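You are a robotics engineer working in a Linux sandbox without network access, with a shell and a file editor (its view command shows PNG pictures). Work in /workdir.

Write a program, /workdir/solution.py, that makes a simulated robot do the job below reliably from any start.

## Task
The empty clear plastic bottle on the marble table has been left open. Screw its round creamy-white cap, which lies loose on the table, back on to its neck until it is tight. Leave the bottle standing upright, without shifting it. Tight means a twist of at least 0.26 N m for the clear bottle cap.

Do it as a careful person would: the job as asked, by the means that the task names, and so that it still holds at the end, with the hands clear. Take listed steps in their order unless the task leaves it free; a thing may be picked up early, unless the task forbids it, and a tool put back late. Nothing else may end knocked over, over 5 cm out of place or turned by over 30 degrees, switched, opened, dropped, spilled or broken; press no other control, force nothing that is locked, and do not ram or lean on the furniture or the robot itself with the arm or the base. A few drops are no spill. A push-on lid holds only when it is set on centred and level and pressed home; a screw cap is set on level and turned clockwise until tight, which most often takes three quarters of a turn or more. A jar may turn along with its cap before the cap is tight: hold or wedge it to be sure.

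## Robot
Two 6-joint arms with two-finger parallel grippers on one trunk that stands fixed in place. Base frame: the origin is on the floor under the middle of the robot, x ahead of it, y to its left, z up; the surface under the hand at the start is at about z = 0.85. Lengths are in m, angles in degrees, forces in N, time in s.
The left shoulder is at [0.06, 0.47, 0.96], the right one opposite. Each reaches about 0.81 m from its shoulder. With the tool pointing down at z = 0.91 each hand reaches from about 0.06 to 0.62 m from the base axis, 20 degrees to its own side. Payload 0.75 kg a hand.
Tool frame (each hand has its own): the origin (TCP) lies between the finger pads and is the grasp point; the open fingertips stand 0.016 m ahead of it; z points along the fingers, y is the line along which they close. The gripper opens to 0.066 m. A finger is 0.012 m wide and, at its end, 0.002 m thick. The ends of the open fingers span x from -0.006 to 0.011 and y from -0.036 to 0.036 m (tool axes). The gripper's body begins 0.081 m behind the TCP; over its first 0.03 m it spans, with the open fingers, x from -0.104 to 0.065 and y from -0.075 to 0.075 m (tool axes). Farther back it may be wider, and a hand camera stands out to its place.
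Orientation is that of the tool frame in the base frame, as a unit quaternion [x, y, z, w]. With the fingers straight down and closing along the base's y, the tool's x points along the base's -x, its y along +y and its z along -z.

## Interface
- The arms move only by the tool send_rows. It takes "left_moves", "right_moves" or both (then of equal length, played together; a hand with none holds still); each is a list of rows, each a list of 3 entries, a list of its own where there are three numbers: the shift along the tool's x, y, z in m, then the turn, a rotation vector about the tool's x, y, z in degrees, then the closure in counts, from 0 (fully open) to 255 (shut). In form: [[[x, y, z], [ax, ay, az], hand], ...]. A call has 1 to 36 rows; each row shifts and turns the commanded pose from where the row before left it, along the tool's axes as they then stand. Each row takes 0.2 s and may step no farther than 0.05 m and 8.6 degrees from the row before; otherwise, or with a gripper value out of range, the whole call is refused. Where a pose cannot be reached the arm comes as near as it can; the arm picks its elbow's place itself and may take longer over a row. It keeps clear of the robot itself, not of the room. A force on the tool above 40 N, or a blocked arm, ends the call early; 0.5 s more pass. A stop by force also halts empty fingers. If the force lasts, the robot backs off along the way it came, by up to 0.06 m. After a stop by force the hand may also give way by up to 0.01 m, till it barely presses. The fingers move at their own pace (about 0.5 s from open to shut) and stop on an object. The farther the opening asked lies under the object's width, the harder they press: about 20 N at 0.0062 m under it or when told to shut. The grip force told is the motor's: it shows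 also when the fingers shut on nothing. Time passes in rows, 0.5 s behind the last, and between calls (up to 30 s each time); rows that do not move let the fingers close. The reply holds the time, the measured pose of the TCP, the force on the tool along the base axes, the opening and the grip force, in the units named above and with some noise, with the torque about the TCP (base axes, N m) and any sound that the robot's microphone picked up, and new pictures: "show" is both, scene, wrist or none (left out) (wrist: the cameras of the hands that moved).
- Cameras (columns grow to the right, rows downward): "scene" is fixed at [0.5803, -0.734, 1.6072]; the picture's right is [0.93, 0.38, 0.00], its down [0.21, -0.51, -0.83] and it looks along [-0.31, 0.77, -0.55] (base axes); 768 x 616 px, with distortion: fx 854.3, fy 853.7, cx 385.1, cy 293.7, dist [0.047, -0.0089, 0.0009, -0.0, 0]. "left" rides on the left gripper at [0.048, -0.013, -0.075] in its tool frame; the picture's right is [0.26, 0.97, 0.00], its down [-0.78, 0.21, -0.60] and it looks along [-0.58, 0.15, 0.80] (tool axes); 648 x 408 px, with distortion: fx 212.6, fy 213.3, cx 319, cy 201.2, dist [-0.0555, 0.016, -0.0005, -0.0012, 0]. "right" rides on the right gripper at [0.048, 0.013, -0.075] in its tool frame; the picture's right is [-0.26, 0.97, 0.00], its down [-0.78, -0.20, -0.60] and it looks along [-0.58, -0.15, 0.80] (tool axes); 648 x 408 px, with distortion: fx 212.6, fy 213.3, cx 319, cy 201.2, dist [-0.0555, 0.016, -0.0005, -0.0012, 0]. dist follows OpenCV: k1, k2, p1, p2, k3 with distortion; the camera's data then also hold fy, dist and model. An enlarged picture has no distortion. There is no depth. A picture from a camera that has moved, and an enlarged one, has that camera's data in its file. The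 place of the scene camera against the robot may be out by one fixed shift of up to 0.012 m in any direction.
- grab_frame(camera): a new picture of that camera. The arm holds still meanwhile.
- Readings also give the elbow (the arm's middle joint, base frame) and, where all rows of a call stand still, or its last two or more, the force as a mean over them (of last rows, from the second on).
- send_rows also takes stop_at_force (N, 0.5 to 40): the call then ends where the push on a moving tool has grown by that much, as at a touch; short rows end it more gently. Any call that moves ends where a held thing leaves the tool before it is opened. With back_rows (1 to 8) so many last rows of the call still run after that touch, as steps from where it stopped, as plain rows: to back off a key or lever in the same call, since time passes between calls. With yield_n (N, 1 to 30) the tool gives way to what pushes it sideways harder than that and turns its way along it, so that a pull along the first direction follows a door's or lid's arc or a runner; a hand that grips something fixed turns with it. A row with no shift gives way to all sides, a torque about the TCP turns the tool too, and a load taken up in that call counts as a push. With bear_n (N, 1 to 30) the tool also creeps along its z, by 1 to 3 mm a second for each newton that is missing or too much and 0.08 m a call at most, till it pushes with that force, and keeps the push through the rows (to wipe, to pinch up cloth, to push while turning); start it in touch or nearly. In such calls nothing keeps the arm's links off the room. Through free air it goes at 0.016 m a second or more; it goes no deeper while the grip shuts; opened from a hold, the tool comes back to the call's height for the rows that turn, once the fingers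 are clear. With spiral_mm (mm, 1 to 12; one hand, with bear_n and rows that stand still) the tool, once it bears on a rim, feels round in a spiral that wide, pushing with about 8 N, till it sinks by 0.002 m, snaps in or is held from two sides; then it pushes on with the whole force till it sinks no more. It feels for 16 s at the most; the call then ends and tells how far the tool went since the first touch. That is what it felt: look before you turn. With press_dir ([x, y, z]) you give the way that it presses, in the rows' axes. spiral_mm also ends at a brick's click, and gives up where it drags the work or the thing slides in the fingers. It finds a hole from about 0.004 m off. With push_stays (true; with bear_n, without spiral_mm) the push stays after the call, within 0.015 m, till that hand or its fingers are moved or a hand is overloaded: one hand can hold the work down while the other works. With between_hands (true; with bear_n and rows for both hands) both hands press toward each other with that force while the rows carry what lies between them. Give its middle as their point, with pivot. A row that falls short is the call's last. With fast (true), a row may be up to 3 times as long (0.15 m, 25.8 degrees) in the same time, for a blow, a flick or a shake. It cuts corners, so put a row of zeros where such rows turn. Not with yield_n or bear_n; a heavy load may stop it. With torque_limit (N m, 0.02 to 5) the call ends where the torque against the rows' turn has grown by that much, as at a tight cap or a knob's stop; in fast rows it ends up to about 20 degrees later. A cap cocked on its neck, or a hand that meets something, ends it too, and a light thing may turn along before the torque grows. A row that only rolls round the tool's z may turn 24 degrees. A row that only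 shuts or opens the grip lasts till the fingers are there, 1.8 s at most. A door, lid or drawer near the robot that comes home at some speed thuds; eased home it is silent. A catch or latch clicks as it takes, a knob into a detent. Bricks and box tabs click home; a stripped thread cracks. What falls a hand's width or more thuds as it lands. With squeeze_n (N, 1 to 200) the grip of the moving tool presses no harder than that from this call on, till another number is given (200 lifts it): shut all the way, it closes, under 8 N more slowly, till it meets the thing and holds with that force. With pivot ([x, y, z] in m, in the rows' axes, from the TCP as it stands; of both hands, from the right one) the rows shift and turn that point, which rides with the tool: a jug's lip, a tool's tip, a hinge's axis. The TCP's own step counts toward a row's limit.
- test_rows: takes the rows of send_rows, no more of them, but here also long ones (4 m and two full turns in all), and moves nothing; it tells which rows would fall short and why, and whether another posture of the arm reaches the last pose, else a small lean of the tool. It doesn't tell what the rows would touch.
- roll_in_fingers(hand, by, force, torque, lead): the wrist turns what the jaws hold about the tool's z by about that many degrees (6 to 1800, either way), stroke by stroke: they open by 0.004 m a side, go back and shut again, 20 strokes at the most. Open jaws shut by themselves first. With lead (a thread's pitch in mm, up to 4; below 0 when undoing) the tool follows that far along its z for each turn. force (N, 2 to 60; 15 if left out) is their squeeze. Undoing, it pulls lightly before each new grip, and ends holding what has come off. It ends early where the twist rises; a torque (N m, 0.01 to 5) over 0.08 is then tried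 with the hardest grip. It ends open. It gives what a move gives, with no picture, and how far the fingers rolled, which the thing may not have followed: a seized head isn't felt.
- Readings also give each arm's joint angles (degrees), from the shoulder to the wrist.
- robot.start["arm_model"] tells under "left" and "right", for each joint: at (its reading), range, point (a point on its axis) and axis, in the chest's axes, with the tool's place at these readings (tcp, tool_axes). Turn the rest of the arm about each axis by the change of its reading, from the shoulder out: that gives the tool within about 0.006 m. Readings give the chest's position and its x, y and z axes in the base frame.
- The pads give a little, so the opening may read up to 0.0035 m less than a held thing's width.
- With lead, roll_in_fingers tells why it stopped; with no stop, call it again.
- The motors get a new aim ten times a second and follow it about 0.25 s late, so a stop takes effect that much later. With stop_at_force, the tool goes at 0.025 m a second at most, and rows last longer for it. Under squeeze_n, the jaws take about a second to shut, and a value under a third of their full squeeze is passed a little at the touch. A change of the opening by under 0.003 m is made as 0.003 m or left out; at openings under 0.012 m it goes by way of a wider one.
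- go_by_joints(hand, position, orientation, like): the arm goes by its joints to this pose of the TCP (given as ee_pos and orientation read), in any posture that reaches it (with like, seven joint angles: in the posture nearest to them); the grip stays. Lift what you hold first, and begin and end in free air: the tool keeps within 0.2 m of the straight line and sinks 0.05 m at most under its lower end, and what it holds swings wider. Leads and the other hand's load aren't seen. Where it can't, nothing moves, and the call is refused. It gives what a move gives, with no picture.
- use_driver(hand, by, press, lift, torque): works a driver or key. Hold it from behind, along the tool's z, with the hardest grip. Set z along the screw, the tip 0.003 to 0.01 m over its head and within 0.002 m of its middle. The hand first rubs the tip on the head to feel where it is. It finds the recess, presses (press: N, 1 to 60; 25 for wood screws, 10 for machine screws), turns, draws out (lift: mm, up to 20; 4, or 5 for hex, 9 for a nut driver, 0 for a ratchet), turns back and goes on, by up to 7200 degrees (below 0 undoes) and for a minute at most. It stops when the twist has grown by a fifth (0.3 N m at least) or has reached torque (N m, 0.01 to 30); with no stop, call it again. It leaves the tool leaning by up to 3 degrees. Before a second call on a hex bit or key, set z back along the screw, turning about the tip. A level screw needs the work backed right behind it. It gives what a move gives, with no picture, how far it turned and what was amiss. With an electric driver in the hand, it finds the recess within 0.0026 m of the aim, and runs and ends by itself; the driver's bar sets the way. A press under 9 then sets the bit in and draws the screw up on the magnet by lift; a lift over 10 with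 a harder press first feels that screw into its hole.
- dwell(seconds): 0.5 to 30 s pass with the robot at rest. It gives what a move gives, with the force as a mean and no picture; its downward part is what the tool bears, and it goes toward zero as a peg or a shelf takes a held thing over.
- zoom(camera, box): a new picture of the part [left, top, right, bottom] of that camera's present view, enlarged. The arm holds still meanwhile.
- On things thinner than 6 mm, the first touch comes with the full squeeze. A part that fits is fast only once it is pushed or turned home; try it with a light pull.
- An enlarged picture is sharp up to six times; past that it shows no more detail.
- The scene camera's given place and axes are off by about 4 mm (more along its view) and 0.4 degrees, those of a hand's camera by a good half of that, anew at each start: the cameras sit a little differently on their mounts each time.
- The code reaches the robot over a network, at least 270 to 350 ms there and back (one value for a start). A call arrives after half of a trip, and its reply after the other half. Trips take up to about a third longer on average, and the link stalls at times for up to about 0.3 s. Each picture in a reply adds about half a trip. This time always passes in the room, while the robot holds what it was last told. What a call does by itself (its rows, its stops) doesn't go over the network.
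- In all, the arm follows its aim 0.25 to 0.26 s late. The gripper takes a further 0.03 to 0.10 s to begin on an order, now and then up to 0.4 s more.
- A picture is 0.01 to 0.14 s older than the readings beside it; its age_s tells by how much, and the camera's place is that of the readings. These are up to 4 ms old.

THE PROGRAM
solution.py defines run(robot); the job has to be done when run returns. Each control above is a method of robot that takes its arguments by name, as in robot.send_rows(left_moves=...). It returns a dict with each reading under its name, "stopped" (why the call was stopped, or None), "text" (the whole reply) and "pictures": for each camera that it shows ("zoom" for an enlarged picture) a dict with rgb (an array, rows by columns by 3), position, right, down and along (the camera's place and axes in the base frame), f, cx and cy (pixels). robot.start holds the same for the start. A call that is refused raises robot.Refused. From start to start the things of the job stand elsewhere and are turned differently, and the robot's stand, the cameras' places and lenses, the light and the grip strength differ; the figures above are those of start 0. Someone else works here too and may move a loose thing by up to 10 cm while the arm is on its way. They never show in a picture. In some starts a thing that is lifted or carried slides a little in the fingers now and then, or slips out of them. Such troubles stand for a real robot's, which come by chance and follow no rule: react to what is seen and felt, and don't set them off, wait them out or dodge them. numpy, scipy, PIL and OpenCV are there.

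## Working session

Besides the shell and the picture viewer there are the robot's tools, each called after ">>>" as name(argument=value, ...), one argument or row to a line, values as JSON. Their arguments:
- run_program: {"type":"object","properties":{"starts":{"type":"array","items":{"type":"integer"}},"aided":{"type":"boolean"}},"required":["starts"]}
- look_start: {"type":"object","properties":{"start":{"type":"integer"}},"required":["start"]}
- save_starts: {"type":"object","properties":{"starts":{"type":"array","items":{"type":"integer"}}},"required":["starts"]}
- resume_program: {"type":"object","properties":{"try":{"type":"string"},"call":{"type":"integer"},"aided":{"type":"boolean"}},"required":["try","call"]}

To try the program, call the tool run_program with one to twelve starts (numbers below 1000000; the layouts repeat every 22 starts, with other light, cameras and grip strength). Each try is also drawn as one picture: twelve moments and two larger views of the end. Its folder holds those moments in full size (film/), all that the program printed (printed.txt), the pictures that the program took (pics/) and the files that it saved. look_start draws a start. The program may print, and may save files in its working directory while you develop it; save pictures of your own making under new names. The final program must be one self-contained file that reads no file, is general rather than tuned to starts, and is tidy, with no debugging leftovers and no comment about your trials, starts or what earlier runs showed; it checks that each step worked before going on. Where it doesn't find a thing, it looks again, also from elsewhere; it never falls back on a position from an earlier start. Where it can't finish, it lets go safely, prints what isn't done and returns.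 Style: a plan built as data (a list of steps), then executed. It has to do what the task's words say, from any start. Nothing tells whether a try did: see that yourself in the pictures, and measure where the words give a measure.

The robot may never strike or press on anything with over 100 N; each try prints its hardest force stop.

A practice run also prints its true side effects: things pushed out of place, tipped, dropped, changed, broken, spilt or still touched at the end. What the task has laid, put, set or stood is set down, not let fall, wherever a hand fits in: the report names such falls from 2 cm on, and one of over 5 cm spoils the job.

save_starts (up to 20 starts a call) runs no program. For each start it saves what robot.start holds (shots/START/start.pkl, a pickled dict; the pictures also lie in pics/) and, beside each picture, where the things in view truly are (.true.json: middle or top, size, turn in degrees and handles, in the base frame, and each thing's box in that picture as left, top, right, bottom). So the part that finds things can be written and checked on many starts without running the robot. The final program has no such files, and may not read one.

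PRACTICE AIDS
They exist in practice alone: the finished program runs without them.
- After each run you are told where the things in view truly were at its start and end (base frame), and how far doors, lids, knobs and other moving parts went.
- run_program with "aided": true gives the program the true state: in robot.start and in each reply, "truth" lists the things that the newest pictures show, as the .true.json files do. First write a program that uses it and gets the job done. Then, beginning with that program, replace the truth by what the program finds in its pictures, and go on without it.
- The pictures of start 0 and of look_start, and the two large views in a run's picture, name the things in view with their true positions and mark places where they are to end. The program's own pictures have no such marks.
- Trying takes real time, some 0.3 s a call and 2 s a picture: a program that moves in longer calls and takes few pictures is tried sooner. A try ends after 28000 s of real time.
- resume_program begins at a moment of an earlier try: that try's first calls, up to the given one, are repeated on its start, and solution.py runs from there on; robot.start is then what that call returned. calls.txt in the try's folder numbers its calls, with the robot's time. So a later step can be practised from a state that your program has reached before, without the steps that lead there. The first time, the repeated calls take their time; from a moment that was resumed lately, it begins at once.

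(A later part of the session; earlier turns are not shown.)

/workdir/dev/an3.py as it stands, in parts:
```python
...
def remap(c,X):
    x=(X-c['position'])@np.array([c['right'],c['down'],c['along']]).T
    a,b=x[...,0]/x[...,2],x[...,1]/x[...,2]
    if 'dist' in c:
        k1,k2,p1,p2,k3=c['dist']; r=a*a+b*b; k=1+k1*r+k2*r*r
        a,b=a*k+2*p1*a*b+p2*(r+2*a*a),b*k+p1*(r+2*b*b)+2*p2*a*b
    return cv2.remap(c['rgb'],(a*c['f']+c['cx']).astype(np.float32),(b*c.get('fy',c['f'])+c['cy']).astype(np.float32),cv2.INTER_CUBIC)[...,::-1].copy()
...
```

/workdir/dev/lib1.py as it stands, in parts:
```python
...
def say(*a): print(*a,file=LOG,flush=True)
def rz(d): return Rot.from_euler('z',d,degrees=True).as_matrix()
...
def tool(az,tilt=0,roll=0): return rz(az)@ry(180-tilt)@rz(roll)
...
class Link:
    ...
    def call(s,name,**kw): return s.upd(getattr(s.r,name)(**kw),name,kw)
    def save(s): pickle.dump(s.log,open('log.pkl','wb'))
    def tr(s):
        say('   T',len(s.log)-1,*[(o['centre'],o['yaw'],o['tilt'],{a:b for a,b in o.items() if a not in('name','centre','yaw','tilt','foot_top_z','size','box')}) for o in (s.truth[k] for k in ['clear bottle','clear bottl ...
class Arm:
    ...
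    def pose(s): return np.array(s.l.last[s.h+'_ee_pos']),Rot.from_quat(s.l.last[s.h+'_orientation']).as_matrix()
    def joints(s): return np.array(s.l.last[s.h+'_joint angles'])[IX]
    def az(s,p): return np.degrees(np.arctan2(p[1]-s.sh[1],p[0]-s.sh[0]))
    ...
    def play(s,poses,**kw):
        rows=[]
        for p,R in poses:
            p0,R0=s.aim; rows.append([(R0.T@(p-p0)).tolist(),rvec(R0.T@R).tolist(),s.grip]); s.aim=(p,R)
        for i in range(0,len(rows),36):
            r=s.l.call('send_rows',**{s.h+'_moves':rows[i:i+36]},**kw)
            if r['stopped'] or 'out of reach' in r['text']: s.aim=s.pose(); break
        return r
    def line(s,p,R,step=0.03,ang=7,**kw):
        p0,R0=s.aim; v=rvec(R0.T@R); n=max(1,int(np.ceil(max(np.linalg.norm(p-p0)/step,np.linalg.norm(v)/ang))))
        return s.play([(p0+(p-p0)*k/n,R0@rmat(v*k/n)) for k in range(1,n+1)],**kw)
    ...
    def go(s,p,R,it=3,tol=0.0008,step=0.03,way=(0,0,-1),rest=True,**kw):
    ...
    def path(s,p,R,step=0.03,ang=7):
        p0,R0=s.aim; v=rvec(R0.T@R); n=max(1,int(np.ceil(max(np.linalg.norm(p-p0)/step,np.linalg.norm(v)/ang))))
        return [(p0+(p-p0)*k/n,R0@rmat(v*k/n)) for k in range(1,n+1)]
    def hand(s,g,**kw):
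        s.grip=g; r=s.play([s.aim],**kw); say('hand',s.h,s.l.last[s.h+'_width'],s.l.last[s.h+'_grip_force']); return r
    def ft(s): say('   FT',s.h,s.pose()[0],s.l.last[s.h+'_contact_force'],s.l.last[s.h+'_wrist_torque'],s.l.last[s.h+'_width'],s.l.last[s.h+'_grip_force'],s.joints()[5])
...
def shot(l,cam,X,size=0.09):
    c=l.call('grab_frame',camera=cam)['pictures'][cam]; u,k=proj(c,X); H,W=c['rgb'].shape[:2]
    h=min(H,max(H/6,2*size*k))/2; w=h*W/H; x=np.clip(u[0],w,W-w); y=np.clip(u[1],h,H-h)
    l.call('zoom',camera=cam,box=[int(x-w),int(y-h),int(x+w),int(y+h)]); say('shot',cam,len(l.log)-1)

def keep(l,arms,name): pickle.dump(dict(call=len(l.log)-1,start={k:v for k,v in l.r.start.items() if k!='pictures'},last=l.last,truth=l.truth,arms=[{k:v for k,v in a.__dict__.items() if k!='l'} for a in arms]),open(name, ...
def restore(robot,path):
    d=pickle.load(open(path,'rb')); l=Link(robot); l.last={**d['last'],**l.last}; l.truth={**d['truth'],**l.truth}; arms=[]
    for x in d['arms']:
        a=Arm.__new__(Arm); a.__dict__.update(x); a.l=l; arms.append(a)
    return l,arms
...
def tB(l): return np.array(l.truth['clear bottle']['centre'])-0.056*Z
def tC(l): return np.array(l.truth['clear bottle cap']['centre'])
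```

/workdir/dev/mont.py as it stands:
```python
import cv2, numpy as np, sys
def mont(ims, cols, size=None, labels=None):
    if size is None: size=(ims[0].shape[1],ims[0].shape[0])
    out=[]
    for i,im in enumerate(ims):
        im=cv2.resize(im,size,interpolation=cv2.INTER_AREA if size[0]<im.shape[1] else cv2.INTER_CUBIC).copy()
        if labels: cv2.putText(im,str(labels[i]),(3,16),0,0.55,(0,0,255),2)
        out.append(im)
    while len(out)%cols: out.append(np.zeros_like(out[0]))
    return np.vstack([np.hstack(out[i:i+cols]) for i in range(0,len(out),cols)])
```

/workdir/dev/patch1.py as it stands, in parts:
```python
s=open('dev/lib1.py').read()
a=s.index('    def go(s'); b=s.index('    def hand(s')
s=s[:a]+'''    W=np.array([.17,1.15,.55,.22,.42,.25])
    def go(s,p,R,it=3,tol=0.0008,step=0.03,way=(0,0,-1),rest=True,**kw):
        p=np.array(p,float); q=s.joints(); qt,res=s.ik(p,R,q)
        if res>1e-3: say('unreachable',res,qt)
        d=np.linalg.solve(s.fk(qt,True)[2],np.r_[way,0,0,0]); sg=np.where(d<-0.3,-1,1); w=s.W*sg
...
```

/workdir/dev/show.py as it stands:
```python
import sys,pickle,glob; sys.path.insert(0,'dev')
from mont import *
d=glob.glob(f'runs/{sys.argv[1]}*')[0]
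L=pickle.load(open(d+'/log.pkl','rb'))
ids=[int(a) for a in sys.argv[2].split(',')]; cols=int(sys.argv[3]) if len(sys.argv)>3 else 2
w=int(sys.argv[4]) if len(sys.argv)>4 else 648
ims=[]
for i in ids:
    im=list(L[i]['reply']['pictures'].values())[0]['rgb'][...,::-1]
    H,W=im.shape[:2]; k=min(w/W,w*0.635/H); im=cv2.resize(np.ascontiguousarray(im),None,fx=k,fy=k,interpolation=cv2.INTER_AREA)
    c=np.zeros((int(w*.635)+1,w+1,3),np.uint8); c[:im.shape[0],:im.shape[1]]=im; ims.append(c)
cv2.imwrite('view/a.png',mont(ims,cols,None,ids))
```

```bash
cd /workdir; cat > dev/an4.py <<'E'
import sys,pickle,glob; sys.path.insert(0,'dev')
from kin import *
L=pickle.load(open(glob.glob(f'runs/{sys.argv[1]}*')[0]+'/log.pkl','rb')); h='left'
for i in range(38,89):
    e=L[i]; s=e['state']
    if e['name']!='send_rows': continue
    p=np.array(s[h+'_ee_pos']); R=Rot.from_quat(s[h+'_orientation']).as_matrix(); c=np.array(e['truth']['clear bottle cap']['centre'])
    print(i,s['time_s'],p,(R.T@(c-p)*1000).round(1),e['truth']['clear bottle cap']['tilt'],s['right_ee_pos'])
E
python3 dev/an4.py 006;  python3 dev/show.py 006 46,50,55,74,76,79 3 600
```

```text
38 70.2 [0.4699 0.0608 0.8684] [-1.1 -0.5 10.5] 0 [0.2271, -0.0205, 0.994]
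39 72.8 [0.4704 0.0591 0.9021] [-1.  -1.  10.2] 1 [0.2271, -0.0205, 0.994]
40 75.8 [0.4697 0.0623 1.0135] [-0.8 -0.1 10. ] 10 [0.2271, -0.0205, 0.9939]
41 78.8 [0.47   0.0624 1.0141] [-0.7 -0.3  9.6] 10 [0.248, 0.0362, 0.9391]
42 81.5 [0.4701 0.0622 1.0146] [-0.4 -0.3 10. ] 10 [0.2499, 0.0357, 0.9395]
43 84.1 [0.4703 0.0622 1.0151] [-0.3 -0.4  9.5] 10 [0.2493, 0.0352, 0.9355]
44 87.7 [0.4705 0.0624 1.0159] [-0.1 -0.7 10.3] 10 [0.2684, 0.0872, 0.938]
47 91.6 [0.4705 0.0625 1.0164] [-0.3 -0.8  9.8] 10 [0.2688, 0.0875, 0.939]
48 93.1 [0.4706 0.0625 1.0167] [-0.2 -0.9 10.1] 10 [0.2686, 0.0881, 0.9408]
51 97.7 [0.2718 0.0807 1.0176] [-0.6 -0.8  9.7] 1 [0.2684, 0.0883, 0.9411]
52 100.1 [0.2697 0.0907 1.0109] [-0.8 -0.6 10. ] 0 [0.2685, 0.0885, 0.9415]
53 102.5 [0.2708 0.0934 1.0098] [-0.5 -0.5  9.9] 0 [0.2684, 0.0886, 0.9417]
56 106.0 [0.262  0.0974 1.004 ] [-1.2 -1.1 10.1] 0 [0.2683, 0.0887, 0.9419]
57 108.4 [0.2631 0.0955 1.0055] [-0.3 -0.8 10.6] 0 [0.2683, 0.0887, 0.942]
58 111.0 [0.2604 0.0971 1.0063] [-1.3 -0.5 10.4] 0 [0.2682, 0.0888, 0.942]
63 115.5 [0.2627 0.097  0.9929] [-0.9 -0.7 10. ] 0 [0.2681, 0.0886, 0.9421]
64 117.9 [0.2641 0.0965 0.9887] [-1.3 -1.3  9.8] 0 [0.2681, 0.0886, 0.9421]
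65 120.3 [0.2604 0.0985 0.9919] [-0.7 -0.2 10. ] 0 [0.2681, 0.0887, 0.9423]
70 124.7 [0.2643 0.0959 0.9906] [-1.1 -0.3  9.7] 0 [0.268, 0.0887, 0.9424]
71 127.1 [0.2621 0.0968 0.99  ] [-1.2 -0.1 10.1] 0 [0.268, 0.0887, 0.9424]
72 129.5 [0.2622 0.0996 0.9913] [-0.9 -0.1 10.4] 0 [0.268, 0.0886, 0.9425]
77 134.3 [0.2653 0.0958 0.9798] [-1.6 -0.8 10.1] 0 [0.269, 0.0883, 0.9421]
80 137.0 [0.2655 0.0957 0.9796] [-1.4 -0.9  9.8] 1 [0.2691, 0.0882, 0.942]
81 138.3 [0.2629 0.0943 0.98  ] [-1.1 -0.7 10.2] 2 [0.2694, 0.0881, 0.942]
82 139.5 [0.26   0.0925 0.9793] [-1.4 -0.3 10.5] 4 [0.2706, 0.0879, 0.9417]
83 140.7 [0.2587 0.0923 0.979 ] [-1.6 -0.4 10.2] 6 [0.2725, 0.0871, 0.9415]
84 142.0 [0.259  0.0927 0.9787] [-0.8  0.2  9.8] 9 [0.2766, 0.0853, 0.9417]
85 143.2 [0.2589 0.0933 0.9786] [-1.7  0.7  9.7] 11 [0.2772, 0.085, 0.9415]
86 144.4 [0.2582 0.0945 0.9787] [-1.6  0.5  9.7] 12 [0.2786, 0.0844, 0.9419]
87 145.7 [0.261  0.0969 0.9784] [-1.1  1.4 10.5] 14 [0.2787, 0.0843, 0.9419]
88 146.9 [0.2619 0.0991 0.9782] [-0.9  1.1 10.2] 14 [0.2798, 0.0843, 0.942]
```

View /workdir/view/a.png

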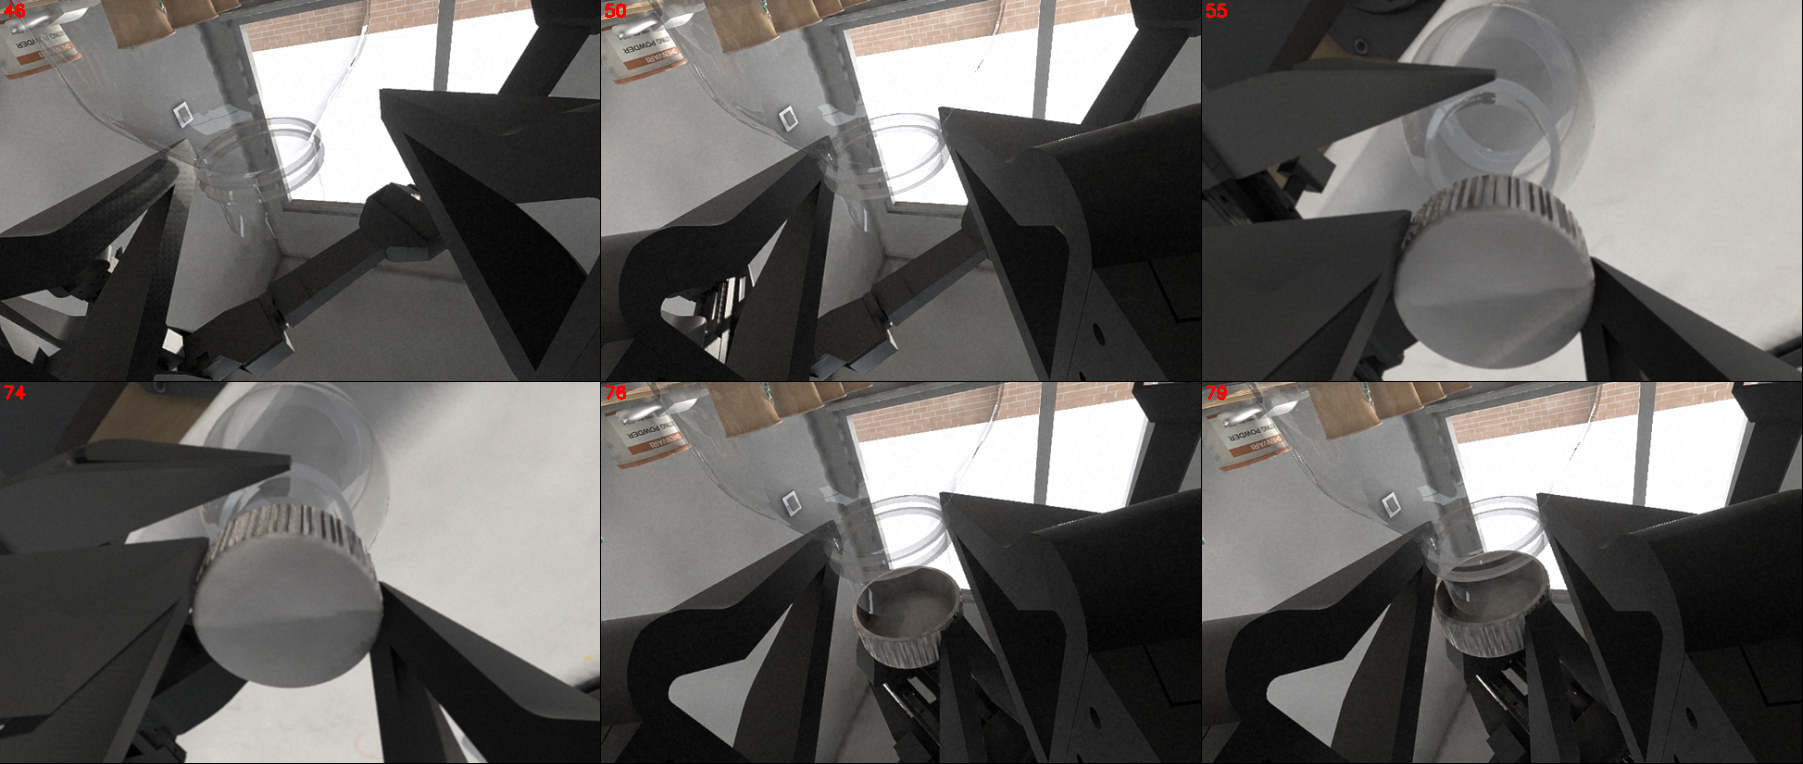

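```bash
cd /workdir; cat > dev/e4.py <<'E'
def run(robot):
    say(list(robot.start.keys()))
    l,arms=restore(robot,'/workdir/runs/006_start0/hover.pkl'); A,H=arms
    try:
        l.tr(); A.ft()
        A.play([A.aim]*10,bear_n=5,spiral_mm=5); l.tr(); A.ft(); shot(l,H.h,tB(l)+0.1*Z,0.06)
        keep(l,arms,'seated.pkl')
        for i in range(8):
            p,R=A.aim; r=A.play([(p,rz(-5*k)@R) for k in (1,2,3,4)],bear_n=4,torque_limit=0.3); l.tr(); A.ft()
            if r['stopped']: break
        shot(l,H.h,tB(l)+0.1*Z,0.06)
        keep(l,arms,'turned.pkl')
    finally: l.save()
E
cat dev/lib1.py dev/e4.py > solution.py; cat > dev/lg <<'E'
#!/bin/bash
cd /workdir; d=$(ls -d runs/${1}* | tail -1); echo $d; cat $d/log.txt | sed 's/  */ /g; s/, {}//g'
E
chmod +x dev/lg
```

```text
(no output)
```

>>> resume_program(
  try="006_start0",
  call=76,
  aided=true,
)

```text
start 0: the program ran to its end; ended at 146 s after 8 calls; force stops 0; side effects: clear bottle is still touched; clear bottle/cap is still touched; picture: runs/007_start0/film.png
truly, at the start (base frame, m): clear bottle middle [0.27, 0.092, 0.906], turned -170.0 degrees; clear bottle cap middle [0.47, 0.06, 0.858], turned -90.0 degrees; scale tare button middle [0.544, 0.115, 0.869], slid to -0.0 (shut 0.0, open 0.002); steel plate middle [0.583, -0.153, 0.864], turned -90.0 degrees; steel plate middle [0.583, -0.152, 0.86], turned -90.0 degrees; clean paper cup middle [0.55, 0.35, 0.892], turned -80.0 degrees; clean paper cup middle [0.54, 0.445, 0.892], turned -125.0 degrees; mint-stained paper cup middle [0.544, -0.316, 0.892], turned -90.0 degrees; scale middle [0.63, 0.17, 0.859], turned -90.0 degrees
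truly, at the end (base frame, m): clear bottle middle [0.264, 0.095, 0.907], turned -168.0 degrees; clear bottle cap middle [0.263, 0.097, 0.961], turned -165.0 degrees; scale tare button middle [0.544, 0.115, 0.869], slid to -0.0 (shut 0.0, open 0.002); scale middle [0.63, 0.17, 0.859], turned -90.0 degrees; clean paper cup middle [0.55, 0.35, 0.892], turned -80.0 degrees; steel plate middle [0.583, -0.153, 0.864], turned -90.0 degrees; steel plate middle [0.583, -0.152, 0.86], turned -90.0 degrees
truly, parts that move: scale tare button slides from 0 (shut) to 2 (open) mm: -0 at the start, -0 to -0 on the way, -0 at the end
```

```bash
/workdir/dev/lg
```

```text
runs/007_start0
['stopped', 'text', 'time_s', 'left_ee_pos', 'left_orientation', 'left_contact_force', 'left_wrist_torque', 'left_width', 'left_grip_force', 'left_joint angles', 'left_elbow', 'right_ee_pos', 'right_orientation', 'right_contact_force', 'right_wrist_torque', 'right_width', 'right_grip_force', 'right_joint angles', 'right_elbow', 'chest position', 'chest axes', '1.48 times; it has an f, cx and cy of its own', 'truth', 'pictures', 'arm_model']
 T 0 ([0.263, 0.095, 0.907], -170.0, 2) ([0.263, 0.097, 0.982], -106.0, 0)
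 FT left [0.2625 0.0995 0.9918] [0.1, 0.6, -3.1] [-0.05, 0.06, -0.01] 0.0422 19.9 0.6
 # 1 send_rows stopped in row 10 (left hand): it sank and bears again, or is held from two sides; the commanded pose is now the measured one ['the left tool went since the first touch: [-0.0022, 0.0031, -0.0094]', 'stopped in row 10 (left hand): it sank and bears again, or is held from two sides; the commanded pose is now the measured one']
 T 1 ([0.263, 0.096, 0.907], -168.0, 2) ([0.262, 0.097, 0.961], -107.0, 2)
 FT left [0.2619 0.0999 0.9713] [7.2, -10.5, 7.9] [0.45, 0.23, 0.01] 0.0422 20.2 -0.1
shot right 3
KEEP seated.pkl 3
 T 4 ([0.263, 0.096, 0.907], -168.0, 2) ([0.263, 0.097, 0.961], -127.0, 2)
 FT left [0.2628 0.1003 0.9713] [2.7, -1.7, 6.5] [0.31, -0.16, 0.1] 0.0422 19.7 -21.2
 T 5 ([0.263, 0.095, 0.907], -168.0, 2) ([0.263, 0.097, 0.961], -147.0, 2)
 FT left [0.2633 0.1005 0.971 ] [-6.2, 14.2, 7.6] [-0.12, -0.31, 0.09] 0.0422 19.4 -42.8
 # 6 send_rows stopped in row 4 (left hand): the torque grew by the amount asked; the commanded pose is now the measured one ['stopped in row 4 (left hand): the torque grew by the amount asked; the commanded pose is now the measured one']
 T 6 ([0.264, 0.095, 0.907], -168.0, 2) ([0.263, 0.097, 0.961], -165.0, 2)
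 FT left [0.2645 0.1 0.9707] [-3.8, 5.0, -2.4] [-0.25, -0.27, 0.0] 0.0422 19.4 -62.0
shot right 8
KEEP turned.pkl 8
```

```bash
cd /workdir; cat > dev/e4.py <<'E'
def run(robot):
    l,arms=restore(robot,'/workdir/runs/007_start0/seated.pkl'); A,H=arms
    try:
        l.tr(); A.ft(); A.aim=A.pose(); A.c=np.array([0,-.4,0,0,-.1,0])
        A.hand(40); l.tr(); A.ft()
        P=tC(l)+np.array([0,0.002,0.012]); A.go(P,tool(A.az(P),-1,-120)); l.tr()
        A.hand(255); l.tr(); A.ft()
        keep(l,arms,'regrip.pkl')
        for i in range(14):
            p,R=A.aim; r=A.play([(p,R@rz(10*k)) for k in (1,2)],bear_n=3); l.tr(); A.ft()
            if r['stopped'] or l.last['left_wrist_torque'][2]>0.4: break
        shot(l,H.h,tB(l)+0.1*Z,0.06)
        keep(l,arms,'turned.pkl')
        for i in range(3):
            l.call('roll_in_fingers',hand='left',by=120,lead=3,torque=0.3); l.tr(); A.ft()
        shot(l,H.h,tB(l)+0.1*Z,0.06)
    finally: l.save()
E
cat dev/lib1.py dev/e4.py > solution.py
```

```text
(no output)
```

>>> resume_program(
  try="007_start0",
  call=79,
  aided=true,
)

```text
start 0: the program ran to its end; ended at 216 s after 16 calls; force stops 0; side effects: clear bottle is still touched; clear bottle/cap is still touched; picture: runs/008_start0/film.png
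truly, at the start (base frame, m): clear bottle middle [0.27, 0.092, 0.906], turned -170.0 degrees; clear bottle cap middle [0.47, 0.06, 0.858], turned -90.0 degrees; scale tare button middle [0.544, 0.115, 0.869], slid to -0.0 (shut 0.0, open 0.002); steel plate middle [0.583, -0.153, 0.864], turned -90.0 degrees; steel plate middle [0.583, -0.152, 0.86], turned -90.0 degrees; clean paper cup middle [0.55, 0.35, 0.892], turned -80.0 degrees; clean paper cup middle [0.54, 0.445, 0.892], turned -125.0 degrees; mint-stained paper cup middle [0.544, -0.316, 0.892], turned -90.0 degrees; scale middle [0.63, 0.17, 0.859], turned -90.0 degrees
truly, at the end (base frame, m): clear bottle middle [0.262, 0.096, 0.908], turned -168.0 degrees; clear bottle cap middle [0.261, 0.099, 0.961], turned 158.0 degrees; scale tare button middle [0.544, 0.115, 0.869], slid to -0.0 (shut 0.0, open 0.002); scale middle [0.63, 0.17, 0.859], turned -90.0 degrees; clean paper cup middle [0.55, 0.35, 0.892], turned -80.0 degrees; steel plate middle [0.583, -0.153, 0.864], turned -90.0 degrees; steel plate middle [0.583, -0.152, 0.86], turned -90.0 degrees
truly, parts that move: scale tare button slides from 0 (shut) to 2 (open) mm: -0 at the start, -0 to -0 on the way, -0 at the end
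```

```bash
/workdir/dev/lg; tail -12 /workdir/runs/007*/calls.txt
```

```text
runs/008_start0
 T 0 ([0.263, 0.096, 0.907], -168.0, 2) ([0.262, 0.097, 0.961], -107.0, 2)
 FT left [0.262 0.0998 0.9714] [6.8, -10.2, 7.8] [0.43, 0.34, -0.03] 0.0422 19.9 -0.1
hand left 0.0551 0.0
 T 1 ([0.263, 0.096, 0.907], -168.0, 2) ([0.262, 0.098, 0.961], -107.0, 2)
 FT left [0.2654 0.1019 0.972 ] [8.1, -7.5, 7.8] [0.47, 0.25, -0.13] 0.0551 0.0 -0.4
go 2 left [-1.8 1.5 0.1] [-0.1 -0. -0.1] q [ 61. 14. 89. 0. 78. 120.] c [-0.11 0.07 -0.66 -0.01 0.17 -0.02]
go 3 left [ 0.1 -0.3 -0.3] [ 0. -0.2 0.2] q [ 61. 14. 88. -0. 79. 120.] c [-0.22 0.05 -0.69 0.21 0.3 -0.35]
 T 3 ([0.264, 0.096, 0.907], -168.0, 2) ([0.263, 0.097, 0.961], -107.0, 2)
hand left 0.0429 20.2
 T 4 ([0.262, 0.097, 0.907], -168.0, 2) ([0.261, 0.097, 0.962], -105.0, 2)
 FT left [0.2623 0.0993 0.9736] [-5.4, 9.1, -0.6] [-0.32, -0.31, 0.0] 0.0429 20.2 120.3
KEEP regrip.pkl 4
 T 5 ([0.263, 0.096, 0.907], -168.0, 2) ([0.261, 0.098, 0.962], -125.0, 2)
 FT left [0.2631 0.0993 0.9733] [3.0, -5.3, 4.1] [0.33, 0.17, 0.17] 0.0429 19.7 100.9
 T 6 ([0.263, 0.096, 0.907], -168.0, 2) ([0.263, 0.098, 0.961], -144.0, 2)
 FT left [0.2644 0.099 0.9729] [2.5, -5.6, 5.3] [0.21, 0.04, 0.18] 0.0429 20.0 81.0
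 T 7 ([0.263, 0.095, 0.907], -168.0, 2) ([0.263, 0.098, 0.961], -164.0, 3)
 FT left [0.2647 0.0985 0.9725] [6.9, -10.2, 14.1] [0.74, 0.32, 0.39] 0.0429 20.3 61.6
 T 8 ([0.264, 0.096, 0.907], -168.0, 3) ([0.264, 0.098, 0.961], 179.0, 2)
 FT left [0.2644 0.0985 0.9724] [2.9, -2.6, 4.0] [-0.28, -0.1, 0.26] 0.0429 19.7 41.7
 T 9 ([0.267, 0.094, 0.907], -169.0, 3) ([0.267, 0.097, 0.961], 169.0, 3)
 FT left [0.2651 0.0992 0.9723] [3.4, -4.8, 15.0] [0.14, 0.16, 0.59] 0.0426 18.5 22.7
shot right 11
KEEP turned.pkl 11
 # 12 roll_in_fingers the twist at the wrist rose to the torque asked for ['fingers rolled: 4.0', 'strokes: 2', 'stopped: the twist at the wrist rose to the torque asked for']
 T 12 ([0.261, 0.097, 0.908], -168.0, 4) ([0.259, 0.1, 0.961], 166.0, 4)
 FT left [0.2664 0.1002 0.9733] [-1.5, 7.0, -2.1] [-0.19, -0.28, -0.14] 0.0638 0.1 -10.6
 # 13 roll_in_fingers the grip shut on nothing ['fingers rolled: 7.0', 'strokes: 1', 'stopped: the grip shut on nothing']
 T 13 ([0.262, 0.096, 0.908], -168.0, 4) ([0.26, 0.1, 0.961], 158.0, 4)
 FT left [0.2636 0.0956 0.9637] [-0.7, 0.5, 5.4] [-0.09, 0.05, 0.14] 0.054 12.7 -64.7
 # 14 roll_in_fingers the jaws are shut, and hold nothing ['fingers rolled: 0.0', 'strokes: 0', 'stopped: the jaws are shut, and hold nothing']
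 T 14 ([0.262, 0.096, 0.908], -168.0, 4) ([0.261, 0.099, 0.961], 158.0, 4)
 FT left [0.2636 0.0957 0.9636] [1.2, -0.6, 8.1] [0.24, 0.24, 0.2] 0.0536 20.6 -64.4
shot right 16
73 129.9 s grab_frame
74 130.4 s zoom
75 130.8 s grab_frame
76 131.3 s zoom
77 138.8 s send_rows
78 139.1 s grab_frame
79 139.6 s zoom
80 141.4 s send_rows
81 143.2 s send_rows
82 145.3 s send_rows
83 145.7 s grab_frame
84 146.2 s zoom
```

```bash
cd /workdir; python3 - <<'E'
import sys,pickle,glob; sys.path.insert(0,'dev')
from mont import *
ims=[]
for d,i in (('007',3),('007',8),('008',11),('008',16)):
    L=pickle.load(open(glob.glob(f'runs/{d}*')[0]+'/log.pkl','rb'))
    im=list(L[i]['reply']['pictures'].values())[0]['rgb'][...,::-1][90:330,180:480]
    ims.append((255*(im/255)**0.7).astype(np.uint8))
cv2.imwrite('view/a.png',mont(ims,2,(750,600)))
E
```

```text
(no output)
```

View /workdir/view/a.png

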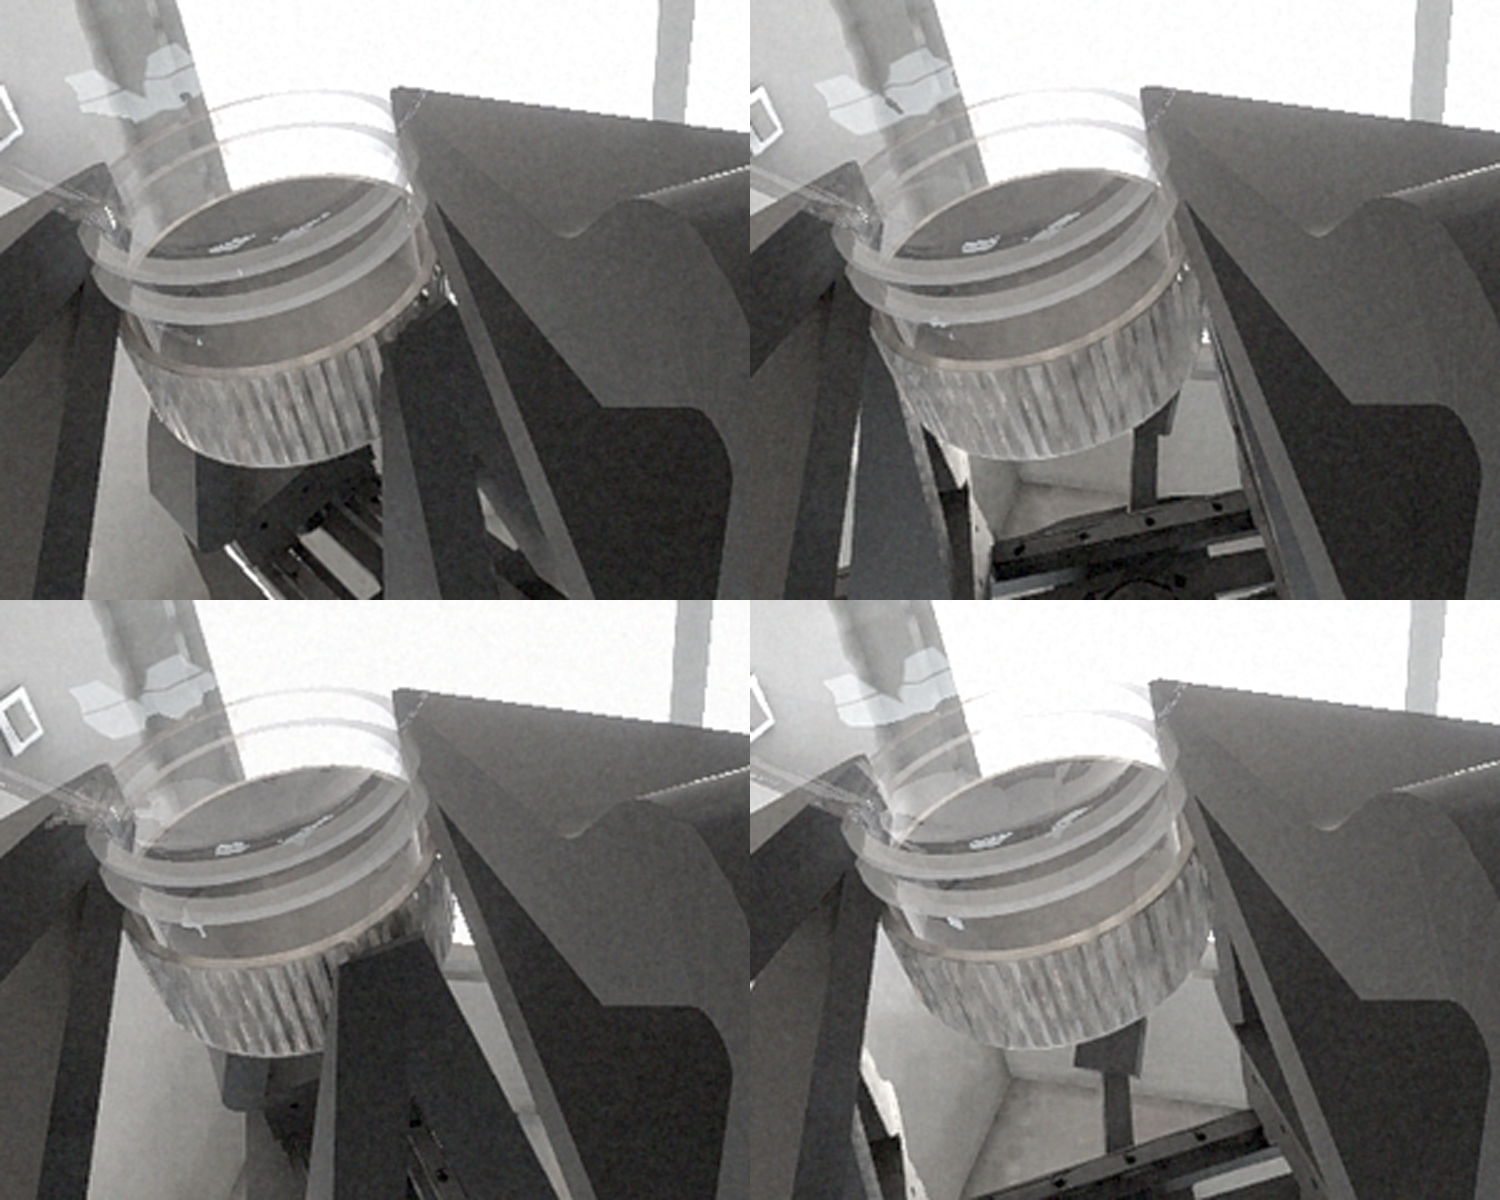

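```bash
cd /workdir; cat > dev/e4.py <<'E'
def turn(l,A,deg,n,**kw):
    for i in range(n):
        p,R=A.aim; r=A.play([(p,R@rz(deg/2*k)) for k in (1,2)],**kw)
        o=l.truth['clear bottle cap']; b=l.truth['clear bottle']
        say('turn',A.joints()[5],'cap',o['centre'],o['yaw'],o['tilt'],'bot',b['centre'],b['yaw'],b['tilt'],'tcp',A.pose()[0],'Fz',l.last[A.h+'_contact_force'][2],'Tz',l.last[A.h+'_wrist_torque'][2])
        if r['stopped'] or abs(l.last[A.h+'_wrist_torque'][2])>0.45: break
def run(robot):
    l,arms=restore(robot,'/workdir/runs/007_start0/seated.pkl'); A,H=arms
    try:
        A.aim=A.pose(); A.c=np.array([0,-.4,0,0,-.1,0])
        H.line(H.aim[0]-0.006*Z,H.aim[1])
        A.hand(40); l.tr(); A.ft()
        P=tC(l)+np.array([0,0.002,0.012]); A.go(P,tool(A.az(P),-1,60)); l.tr()
        A.hand(255); l.tr(); A.ft()
        turn(l,A,-30,7,bear_n=3)
        shot(l,H.h,tB(l)+0.1*Z,0.06)
        turn(l,A,30,10,bear_n=3)
        shot(l,H.h,tB(l)+0.1*Z,0.06)
        keep(l,arms,'turned.pkl')
    finally: l.save()
E
cat dev/lib1.py dev/e4.py > solution.py
```

```text
(no output)
```

>>> resume_program(
  try="007_start0",
  call=79,
  aided=true,
)

```text
start 0: the program ran to its end; ended at 168 s after 21 calls; force stops 0; side effects: clear bottle is still touched; clear bottle/cap is still touched; picture: runs/009_start0/film.png
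truly, at the start (base frame, m): clear bottle middle [0.27, 0.092, 0.906], turned -170.0 degrees; clear bottle cap middle [0.47, 0.06, 0.858], turned -90.0 degrees; scale tare button middle [0.544, 0.115, 0.869], slid to -0.0 (shut 0.0, open 0.002); steel plate middle [0.583, -0.153, 0.864], turned -90.0 degrees; steel plate middle [0.583, -0.152, 0.86], turned -90.0 degrees; clean paper cup middle [0.55, 0.35, 0.892], turned -80.0 degrees; clean paper cup middle [0.54, 0.445, 0.892], turned -125.0 degrees; mint-stained paper cup middle [0.544, -0.316, 0.892], turned -90.0 degrees; scale middle [0.63, 0.17, 0.859], turned -90.0 degrees
truly, at the end (base frame, m): clear bottle middle [0.266, 0.097, 0.906], turned -167.0 degrees; clear bottle cap middle [0.265, 0.098, 0.96], turned -13.0 degrees; scale tare button middle [0.544, 0.115, 0.869], slid to -0.0 (shut 0.0, open 0.002); scale middle [0.63, 0.17, 0.859], turned -90.0 degrees; clean paper cup middle [0.55, 0.35, 0.892], turned -80.0 degrees; steel plate middle [0.583, -0.153, 0.864], turned -90.0 degrees; steel plate middle [0.583, -0.152, 0.86], turned -90.0 degrees
truly, parts that move: scale tare button slides from 0 (shut) to 2 (open) mm: -0 at the start, -0 to -0 on the way, -0 at the end
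```

```bash
/workdir/dev/lg
```

```text
runs/009_start0
hand left 0.0551 0.0
 T 2 ([0.263, 0.096, 0.907], -168.0, 2) ([0.262, 0.097, 0.961], -107.0, 2)
 FT left [0.2654 0.1017 0.972 ] [6.9, -7.9, 9.1] [0.47, 0.28, -0.13] 0.0551 0.0 -0.4
go 3 left [-2.1 1.6 -1.9] [ 0.1 -0.1 0.1] q [ 62. 14. 89. -0. 78. -60.] c [-0.19 -0.05 -0.88 0.1 0.4 -0.29]
go 4 left [ 0.4 -2.2 1. ] [-0.3 -0. -0.4] q [ 61. 15. 87. 0. 79. -60.] c [-0.23 -0.2 -0.46 -0.02 0.44 0.12]
go 5 left [0.5 0.8 1. ] [-0.1 -0. 0.2] q [ 61. 14. 88. -0. 79. -60.] c [-0.11 -0.02 -0.53 -0.03 0.41 0.01]
 T 5 ([0.263, 0.097, 0.907], -168.0, 2) ([0.261, 0.098, 0.961], -107.0, 2)
hand left 0.0429 19.4
 T 6 ([0.263, 0.097, 0.907], -168.0, 2) ([0.261, 0.098, 0.962], -107.0, 3)
 FT left [0.2624 0.0998 0.9741] [0.3, -2.6, -0.2] [-0.1, -0.18, -0.03] 0.0429 19.4 -59.9
turn -30.6 cap [0.262, 0.098, 0.962] -78.0 3 bot [0.263, 0.097, 0.907] -168.0 2 tcp [0.2622 0.0995 0.9741] Fz 7.4 Tz -0.04
turn -0.5 cap [0.262, 0.097, 0.962] -48.0 4 bot [0.263, 0.096, 0.907] -168.0 1 tcp [0.2622 0.0989 0.9742] Fz 5.3 Tz -0.02
turn 29.4 cap [0.263, 0.097, 0.962] -18.0 4 bot [0.264, 0.096, 0.906] -168.0 1 tcp [0.2619 0.0979 0.9738] Fz 10.8 Tz -0.04
turn 59.4 cap [0.262, 0.097, 0.962] 12.0 4 bot [0.264, 0.097, 0.906] -168.0 1 tcp [0.2616 0.0974 0.974 ] Fz 5.1 Tz -0.12
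turn 88.6 cap [0.263, 0.097, 0.962] 41.0 3 bot [0.264, 0.097, 0.906] -168.0 1 tcp [0.262 0.0966 0.974 ] Fz 12.2 Tz -0.22
turn 119.5 cap [0.262, 0.097, 0.962] 72.0 3 bot [0.263, 0.097, 0.907] -168.0 1 tcp [0.2623 0.0967 0.9742] Fz 4.9 Tz -0.04
turn 149.5 cap [0.262, 0.097, 0.962] 102.0 3 bot [0.263, 0.097, 0.907] -168.0 1 tcp [0.2629 0.097 0.9742] Fz 11.2 Tz -0.03
shot right 15
turn 121.2 cap [0.263, 0.098, 0.962] 73.0 3 bot [0.263, 0.097, 0.906] -168.0 1 tcp [0.2629 0.0973 0.9738] Fz 7.8 Tz 0.22
turn 91.2 cap [0.263, 0.097, 0.961] 44.0 1 bot [0.264, 0.097, 0.906] -168.0 1 tcp [0.2624 0.0974 0.9731] Fz 6.0 Tz 0.21
turn 62.1 cap [0.263, 0.098, 0.96] 15.0 1 bot [0.264, 0.098, 0.906] -167.0 1 tcp [0.2623 0.0981 0.9724] Fz 5.6 Tz 0.35
turn 32.6 cap [0.265, 0.098, 0.96] -13.0 1 bot [0.265, 0.097, 0.906] -167.0 1 tcp [0.2634 0.0993 0.9716] Fz 16.6 Tz 0.59
shot right 21
KEEP turned.pkl 21
```

```bash
cd /workdir; python3 dev/show.py 006 6,10,14,18,32,37 3 648
```

```text
(no output)
```

View /workdir/view/a.png

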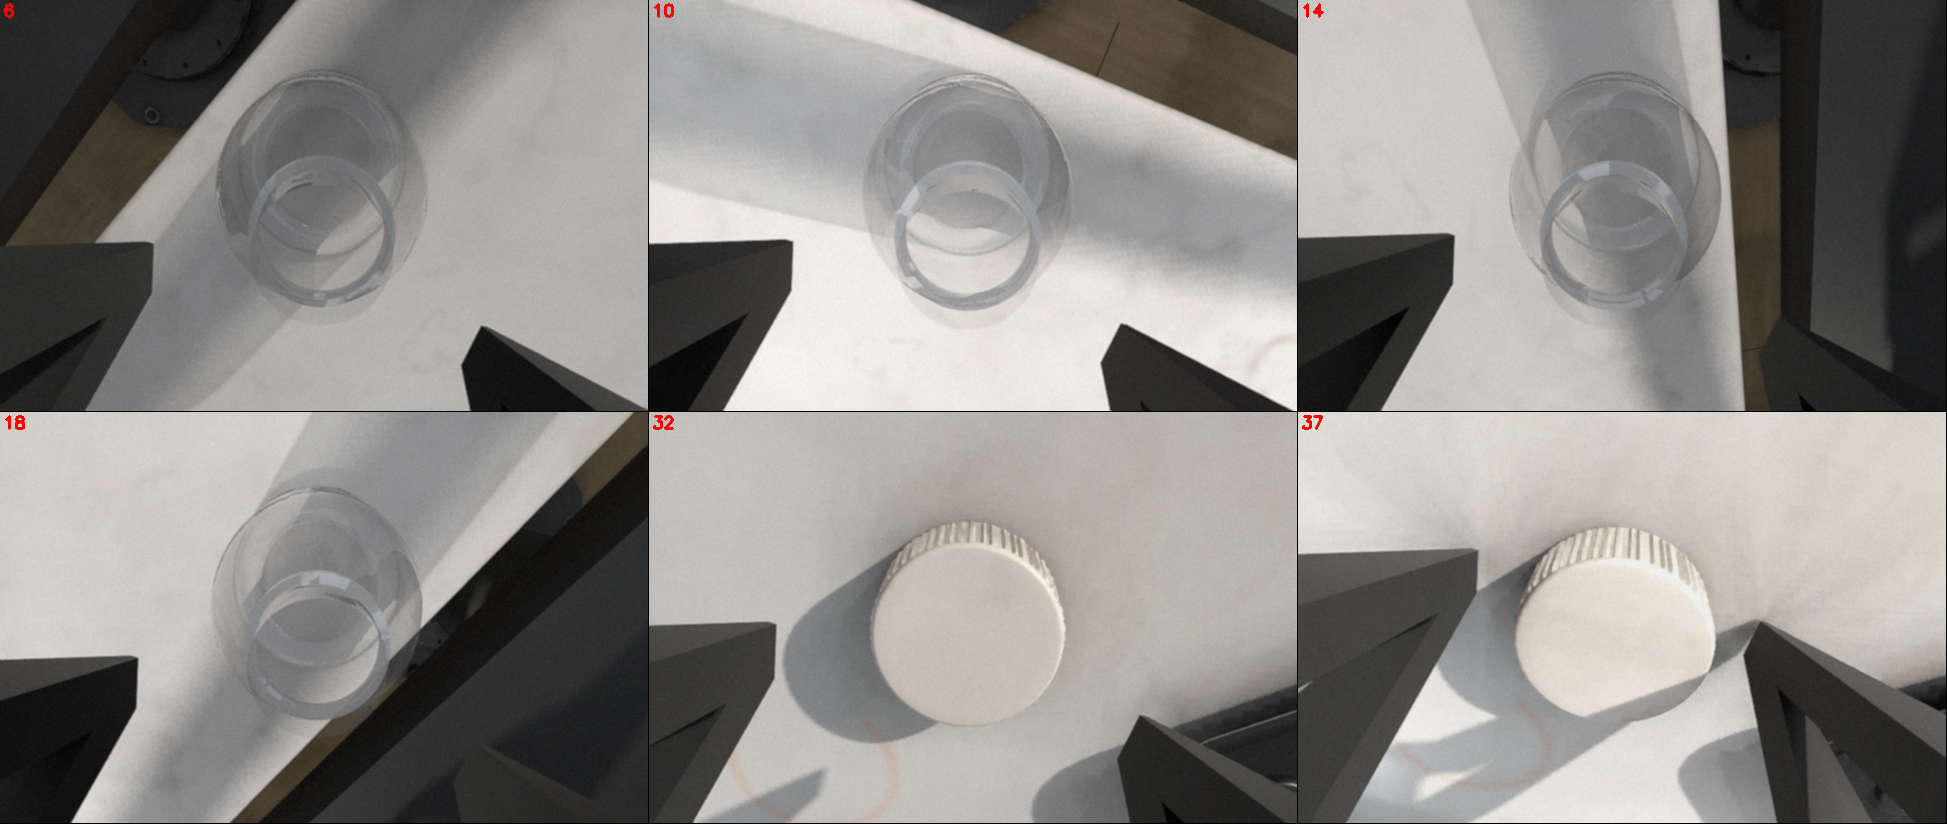

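```bash
cd /workdir; cat > dev/vis0.py <<'E'
import numpy as np, cv2, pickle, glob, json
from scipy.spatial.transform import Rotation as Rot
np.set_printoptions(precision=4,suppress=True,linewidth=200)
Z=np.array([0,0,1.])
def unit(v): return v/np.linalg.norm(v,axis=-1,keepdims=True)
def load(run): return pickle.load(open(glob.glob(f'/workdir/runs/{run}*')[0]+'/log.pkl','rb'))
def pic(L,i): return list(L[i]['reply']['pictures'].values())[0]
class View:
    def __init__(s,c):
        s.c=c; s.P=np.array(c['position']); s.A=Rot.from_matrix(np.array([c['right'],c['down'],c['along']])).as_matrix(); s.rgb=c['rgb']
        s.g=np.log(c['rgb'].astype(np.float32).mean(2)+25); s.cache={}
    def px(s,X):
        c=s.c; x=(X-s.P)@s.A.T; z=np.maximum(x[...,2],1e-3); a,b=x[...,0]/z,x[...,1]/z
        if 'dist' in c:
            k1,k2,p1,p2,k3=c['dist']; r=np.minimum(a*a+b*b,4); k=1+k1*r+k2*r*r
            a,b=a*k+2*p1*a*b+p2*(r+2*a*a),b*k+p1*(r+2*b*b)+2*p2*a*b
        return np.stack([a*c['f']+c['cx'],b*c.get('fy',c['f'])+c['cy']],-1)
    def at(s,im,u):
        v=u.reshape(-1,u.shape[-2],2).astype(np.float32)
        return cv2.remap(im,v,None,cv2.INTER_LINEAR).reshape(u.shape[:-1]+im.shape[2:])
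    def field(s,sig,k=2.0):
        if (sig,k) not in s.cache:
            g=cv2.GaussianBlur(s.g,(0,0),sig); gx=cv2.Sobel(g,cv2.CV_32F,1,0); gy=cv2.Sobel(g,cv2.CV_32F,0,1); m=np.hypot(gx,gy)
            n=np.median(m)*k+1e-6; w=1/((m+n)*(m+1e-9))
            s.cache[sig,k]=np.dstack([(gx*gx-gy*gy)*w,2*gx*gy*w]).astype(np.float32)
        return s.cache[sig,k]
    def edge(s,X,T,sig):
        u=s.px(X); t=unit(s.px(X+1e-4*T)-u); f=s.at(s.field(sig),u)
        return -(f[...,0]*(t[...,0]**2-t[...,1]**2)+f[...,1]*2*t[...,0]*t[...,1])
def ring(h,r,n=72,a0=0,a1=360):
    t=np.radians(a0+(np.arange(n)+.5)/n*(a1-a0)); return np.c_[r*np.cos(t),r*np.sin(t),0*t+h]/1000,np.c_[-np.sin(t),np.cos(t),0*t]
def frame(foot,axis,P):
    x=P-foot; x=unit(x-(x*axis).sum(-1,keepdims=True)*axis); return np.stack([x,np.cross(axis,x),axis],-2)
def outline(prof,eye,n=100):
    X=np.vstack([ring(h,r,180)[0] for h,r in prof]); d=unit(X.mean(0)-eye); e1=np.array([0,1.,0]); e2=np.cross(d,e1); Y=X-eye
    u=np.c_[Y@e1,Y@e2]/(Y@d)[:,None]; i=cv2.convexHull((u*1000).astype(np.float32),returnPoints=False)[:,0]; i=np.r_[i,i[0]]
    l=np.r_[0,np.cumsum(np.linalg.norm(np.diff(u[i],axis=0),axis=1))]; t=(np.arange(n)+.5)/n*l[-1]; k=np.searchsorted(l,t)-1
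    T=X[i[k+1]]-X[i[k]]; return X[i[k]]+T*((t-l[k])/(l[k+1]-l[k]))[:,None],unit(T)
def place(foot,axis,P,M):
    F=frame(foot,axis,P); return foot[...,None,:]+M[0]@F,M[1]@F
def cem(v,foot,axis,model,hk,sd,sig,n=300,it=10,seed=0):
    rng=np.random.default_rng(seed); key=foot+hk*axis; F=frame(foot,axis,v.P); M=model(F@(v.P-foot))
    d=unit(key-v.P); e1=F[1]; e2=np.cross(d,e1); mu=np.zeros(5); C=np.diag(np.array(sd,float))
    def dec(x):
        k=key+x[...,:3]@np.array([e1,e2,d]); a=unit(axis+x[...,3:]@F[:2]); return k-hk*a,a
    for i in range(it):
        x=mu+rng.standard_normal((n,5))@C.T; x[0]=mu
        s=v.edge(*place(*dec(x),v.P,M),sig).mean(1); e=x[np.argsort(-s)[:n//8]]
        mu=e.mean(0); C=np.linalg.cholesky(0.7*np.cov(e.T)+0.3*C@C.T)
    f,a=dec(mu); return f,a,v.edge(*place(f,a,v.P,M),sig).mean()
def draw(v,foot,axis,M,S=3,size=None,enh=True):
    u=v.px(place(foot,axis,v.P,M)[0]); lo=np.maximum(u.min(0)-15,0).astype(int); hi=(u.max(0)+15).astype(int)
    im=cv2.cvtColor(np.clip(128+700*(v.g-cv2.GaussianBlur(v.g,(0,0),8)),0,255).astype(np.uint8),8) if enh else v.rgb[...,::-1]
    im=im[lo[1]:hi[1],lo[0]:hi[0]]
    if size: S=size/max(im.shape[:2])
    im=cv2.resize(np.ascontiguousarray(im),None,fx=S,fy=S,interpolation=cv2.INTER_CUBIC)
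    for p in (u-lo+.5)*S-.5: cv2.circle(im,(int(p[0]*16),int(p[1]*16)),16,(0,0,255),-1,cv2.LINE_AA,4)
    if size: c=np.zeros((size+1,size+1,3),np.uint8); c[:im.shape[0],:im.shape[1]]=im; im=c
    return im
def cat(*ms): return tuple(np.vstack(a) for a in zip(*ms))
E
cat > dev/an5.py <<'E'
import sys; sys.path.insert(0,'dev')
from vis0 import *
from mont import mont
PROF=[(0,33),(2,35.5),(5,37),(58,37),(62,36),(66,34),(89,19)]
def model(eye): return cat(outline(PROF,eye),ring(96,21.2,50),ring(90.5,21.2,50),ring(96,18.5,50),ring(112,18.5,30,90,270))
L6=load('006'); L5=load('005'); ims=[]; out=[]
for L,i in [(L6,6),(L6,10),(L6,14),(L6,18),(L5,14),(L5,7)]:
    v=View(pic(L,i)); best=None
    for seed in range(6):
        f,a=np.array([.27,.092,.85]),Z
        f,a,s=cem(v,f,a,model,0.093,[.005,.005,.004,.04,.04],3,600,8,seed)
        f,a,s=cem(v,f,a,model,0.093,[.001,.001,.002,.02,.02],1.2)
        if best is None or s>best[2]: best=f,a,s
    f,a,s=best; print(i,f,np.degrees(a[:2]),s); out.append((v.c,f,a))
    ims.append(draw(v,f,a,model(frame(f,a,v.P)@(v.P-f)),size=620))
pickle.dump(out,open('/tmp/fits.pkl','wb'))
cv2.imwrite('view/a.png',mont(ims,3))
E
time python3 dev/an5.py
```

```text
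6 [0.2668 0.0935 0.854 ] [-0.3036  0.3381] 0.5609967326122965
10 [0.2676 0.0881 0.8461] [0.4897 0.9634] 0.522382120673523
14 [0.2717 0.0882 0.8537] [-0.0339  0.1138] 0.5595497231785731
18 [0.2738 0.0912 0.854 ] [ 0.312  -0.2226] 0.5148250047113379
14 [0.2769 0.0835 0.8571] [0.4465 0.7208] 0.5763276576736068
7 [0.2558 0.0739 0.855 ] [7.2271 9.7681] 0.14338791990885516
real	0m6.270s
user	0m6.074s
sys	0m0.473s
```

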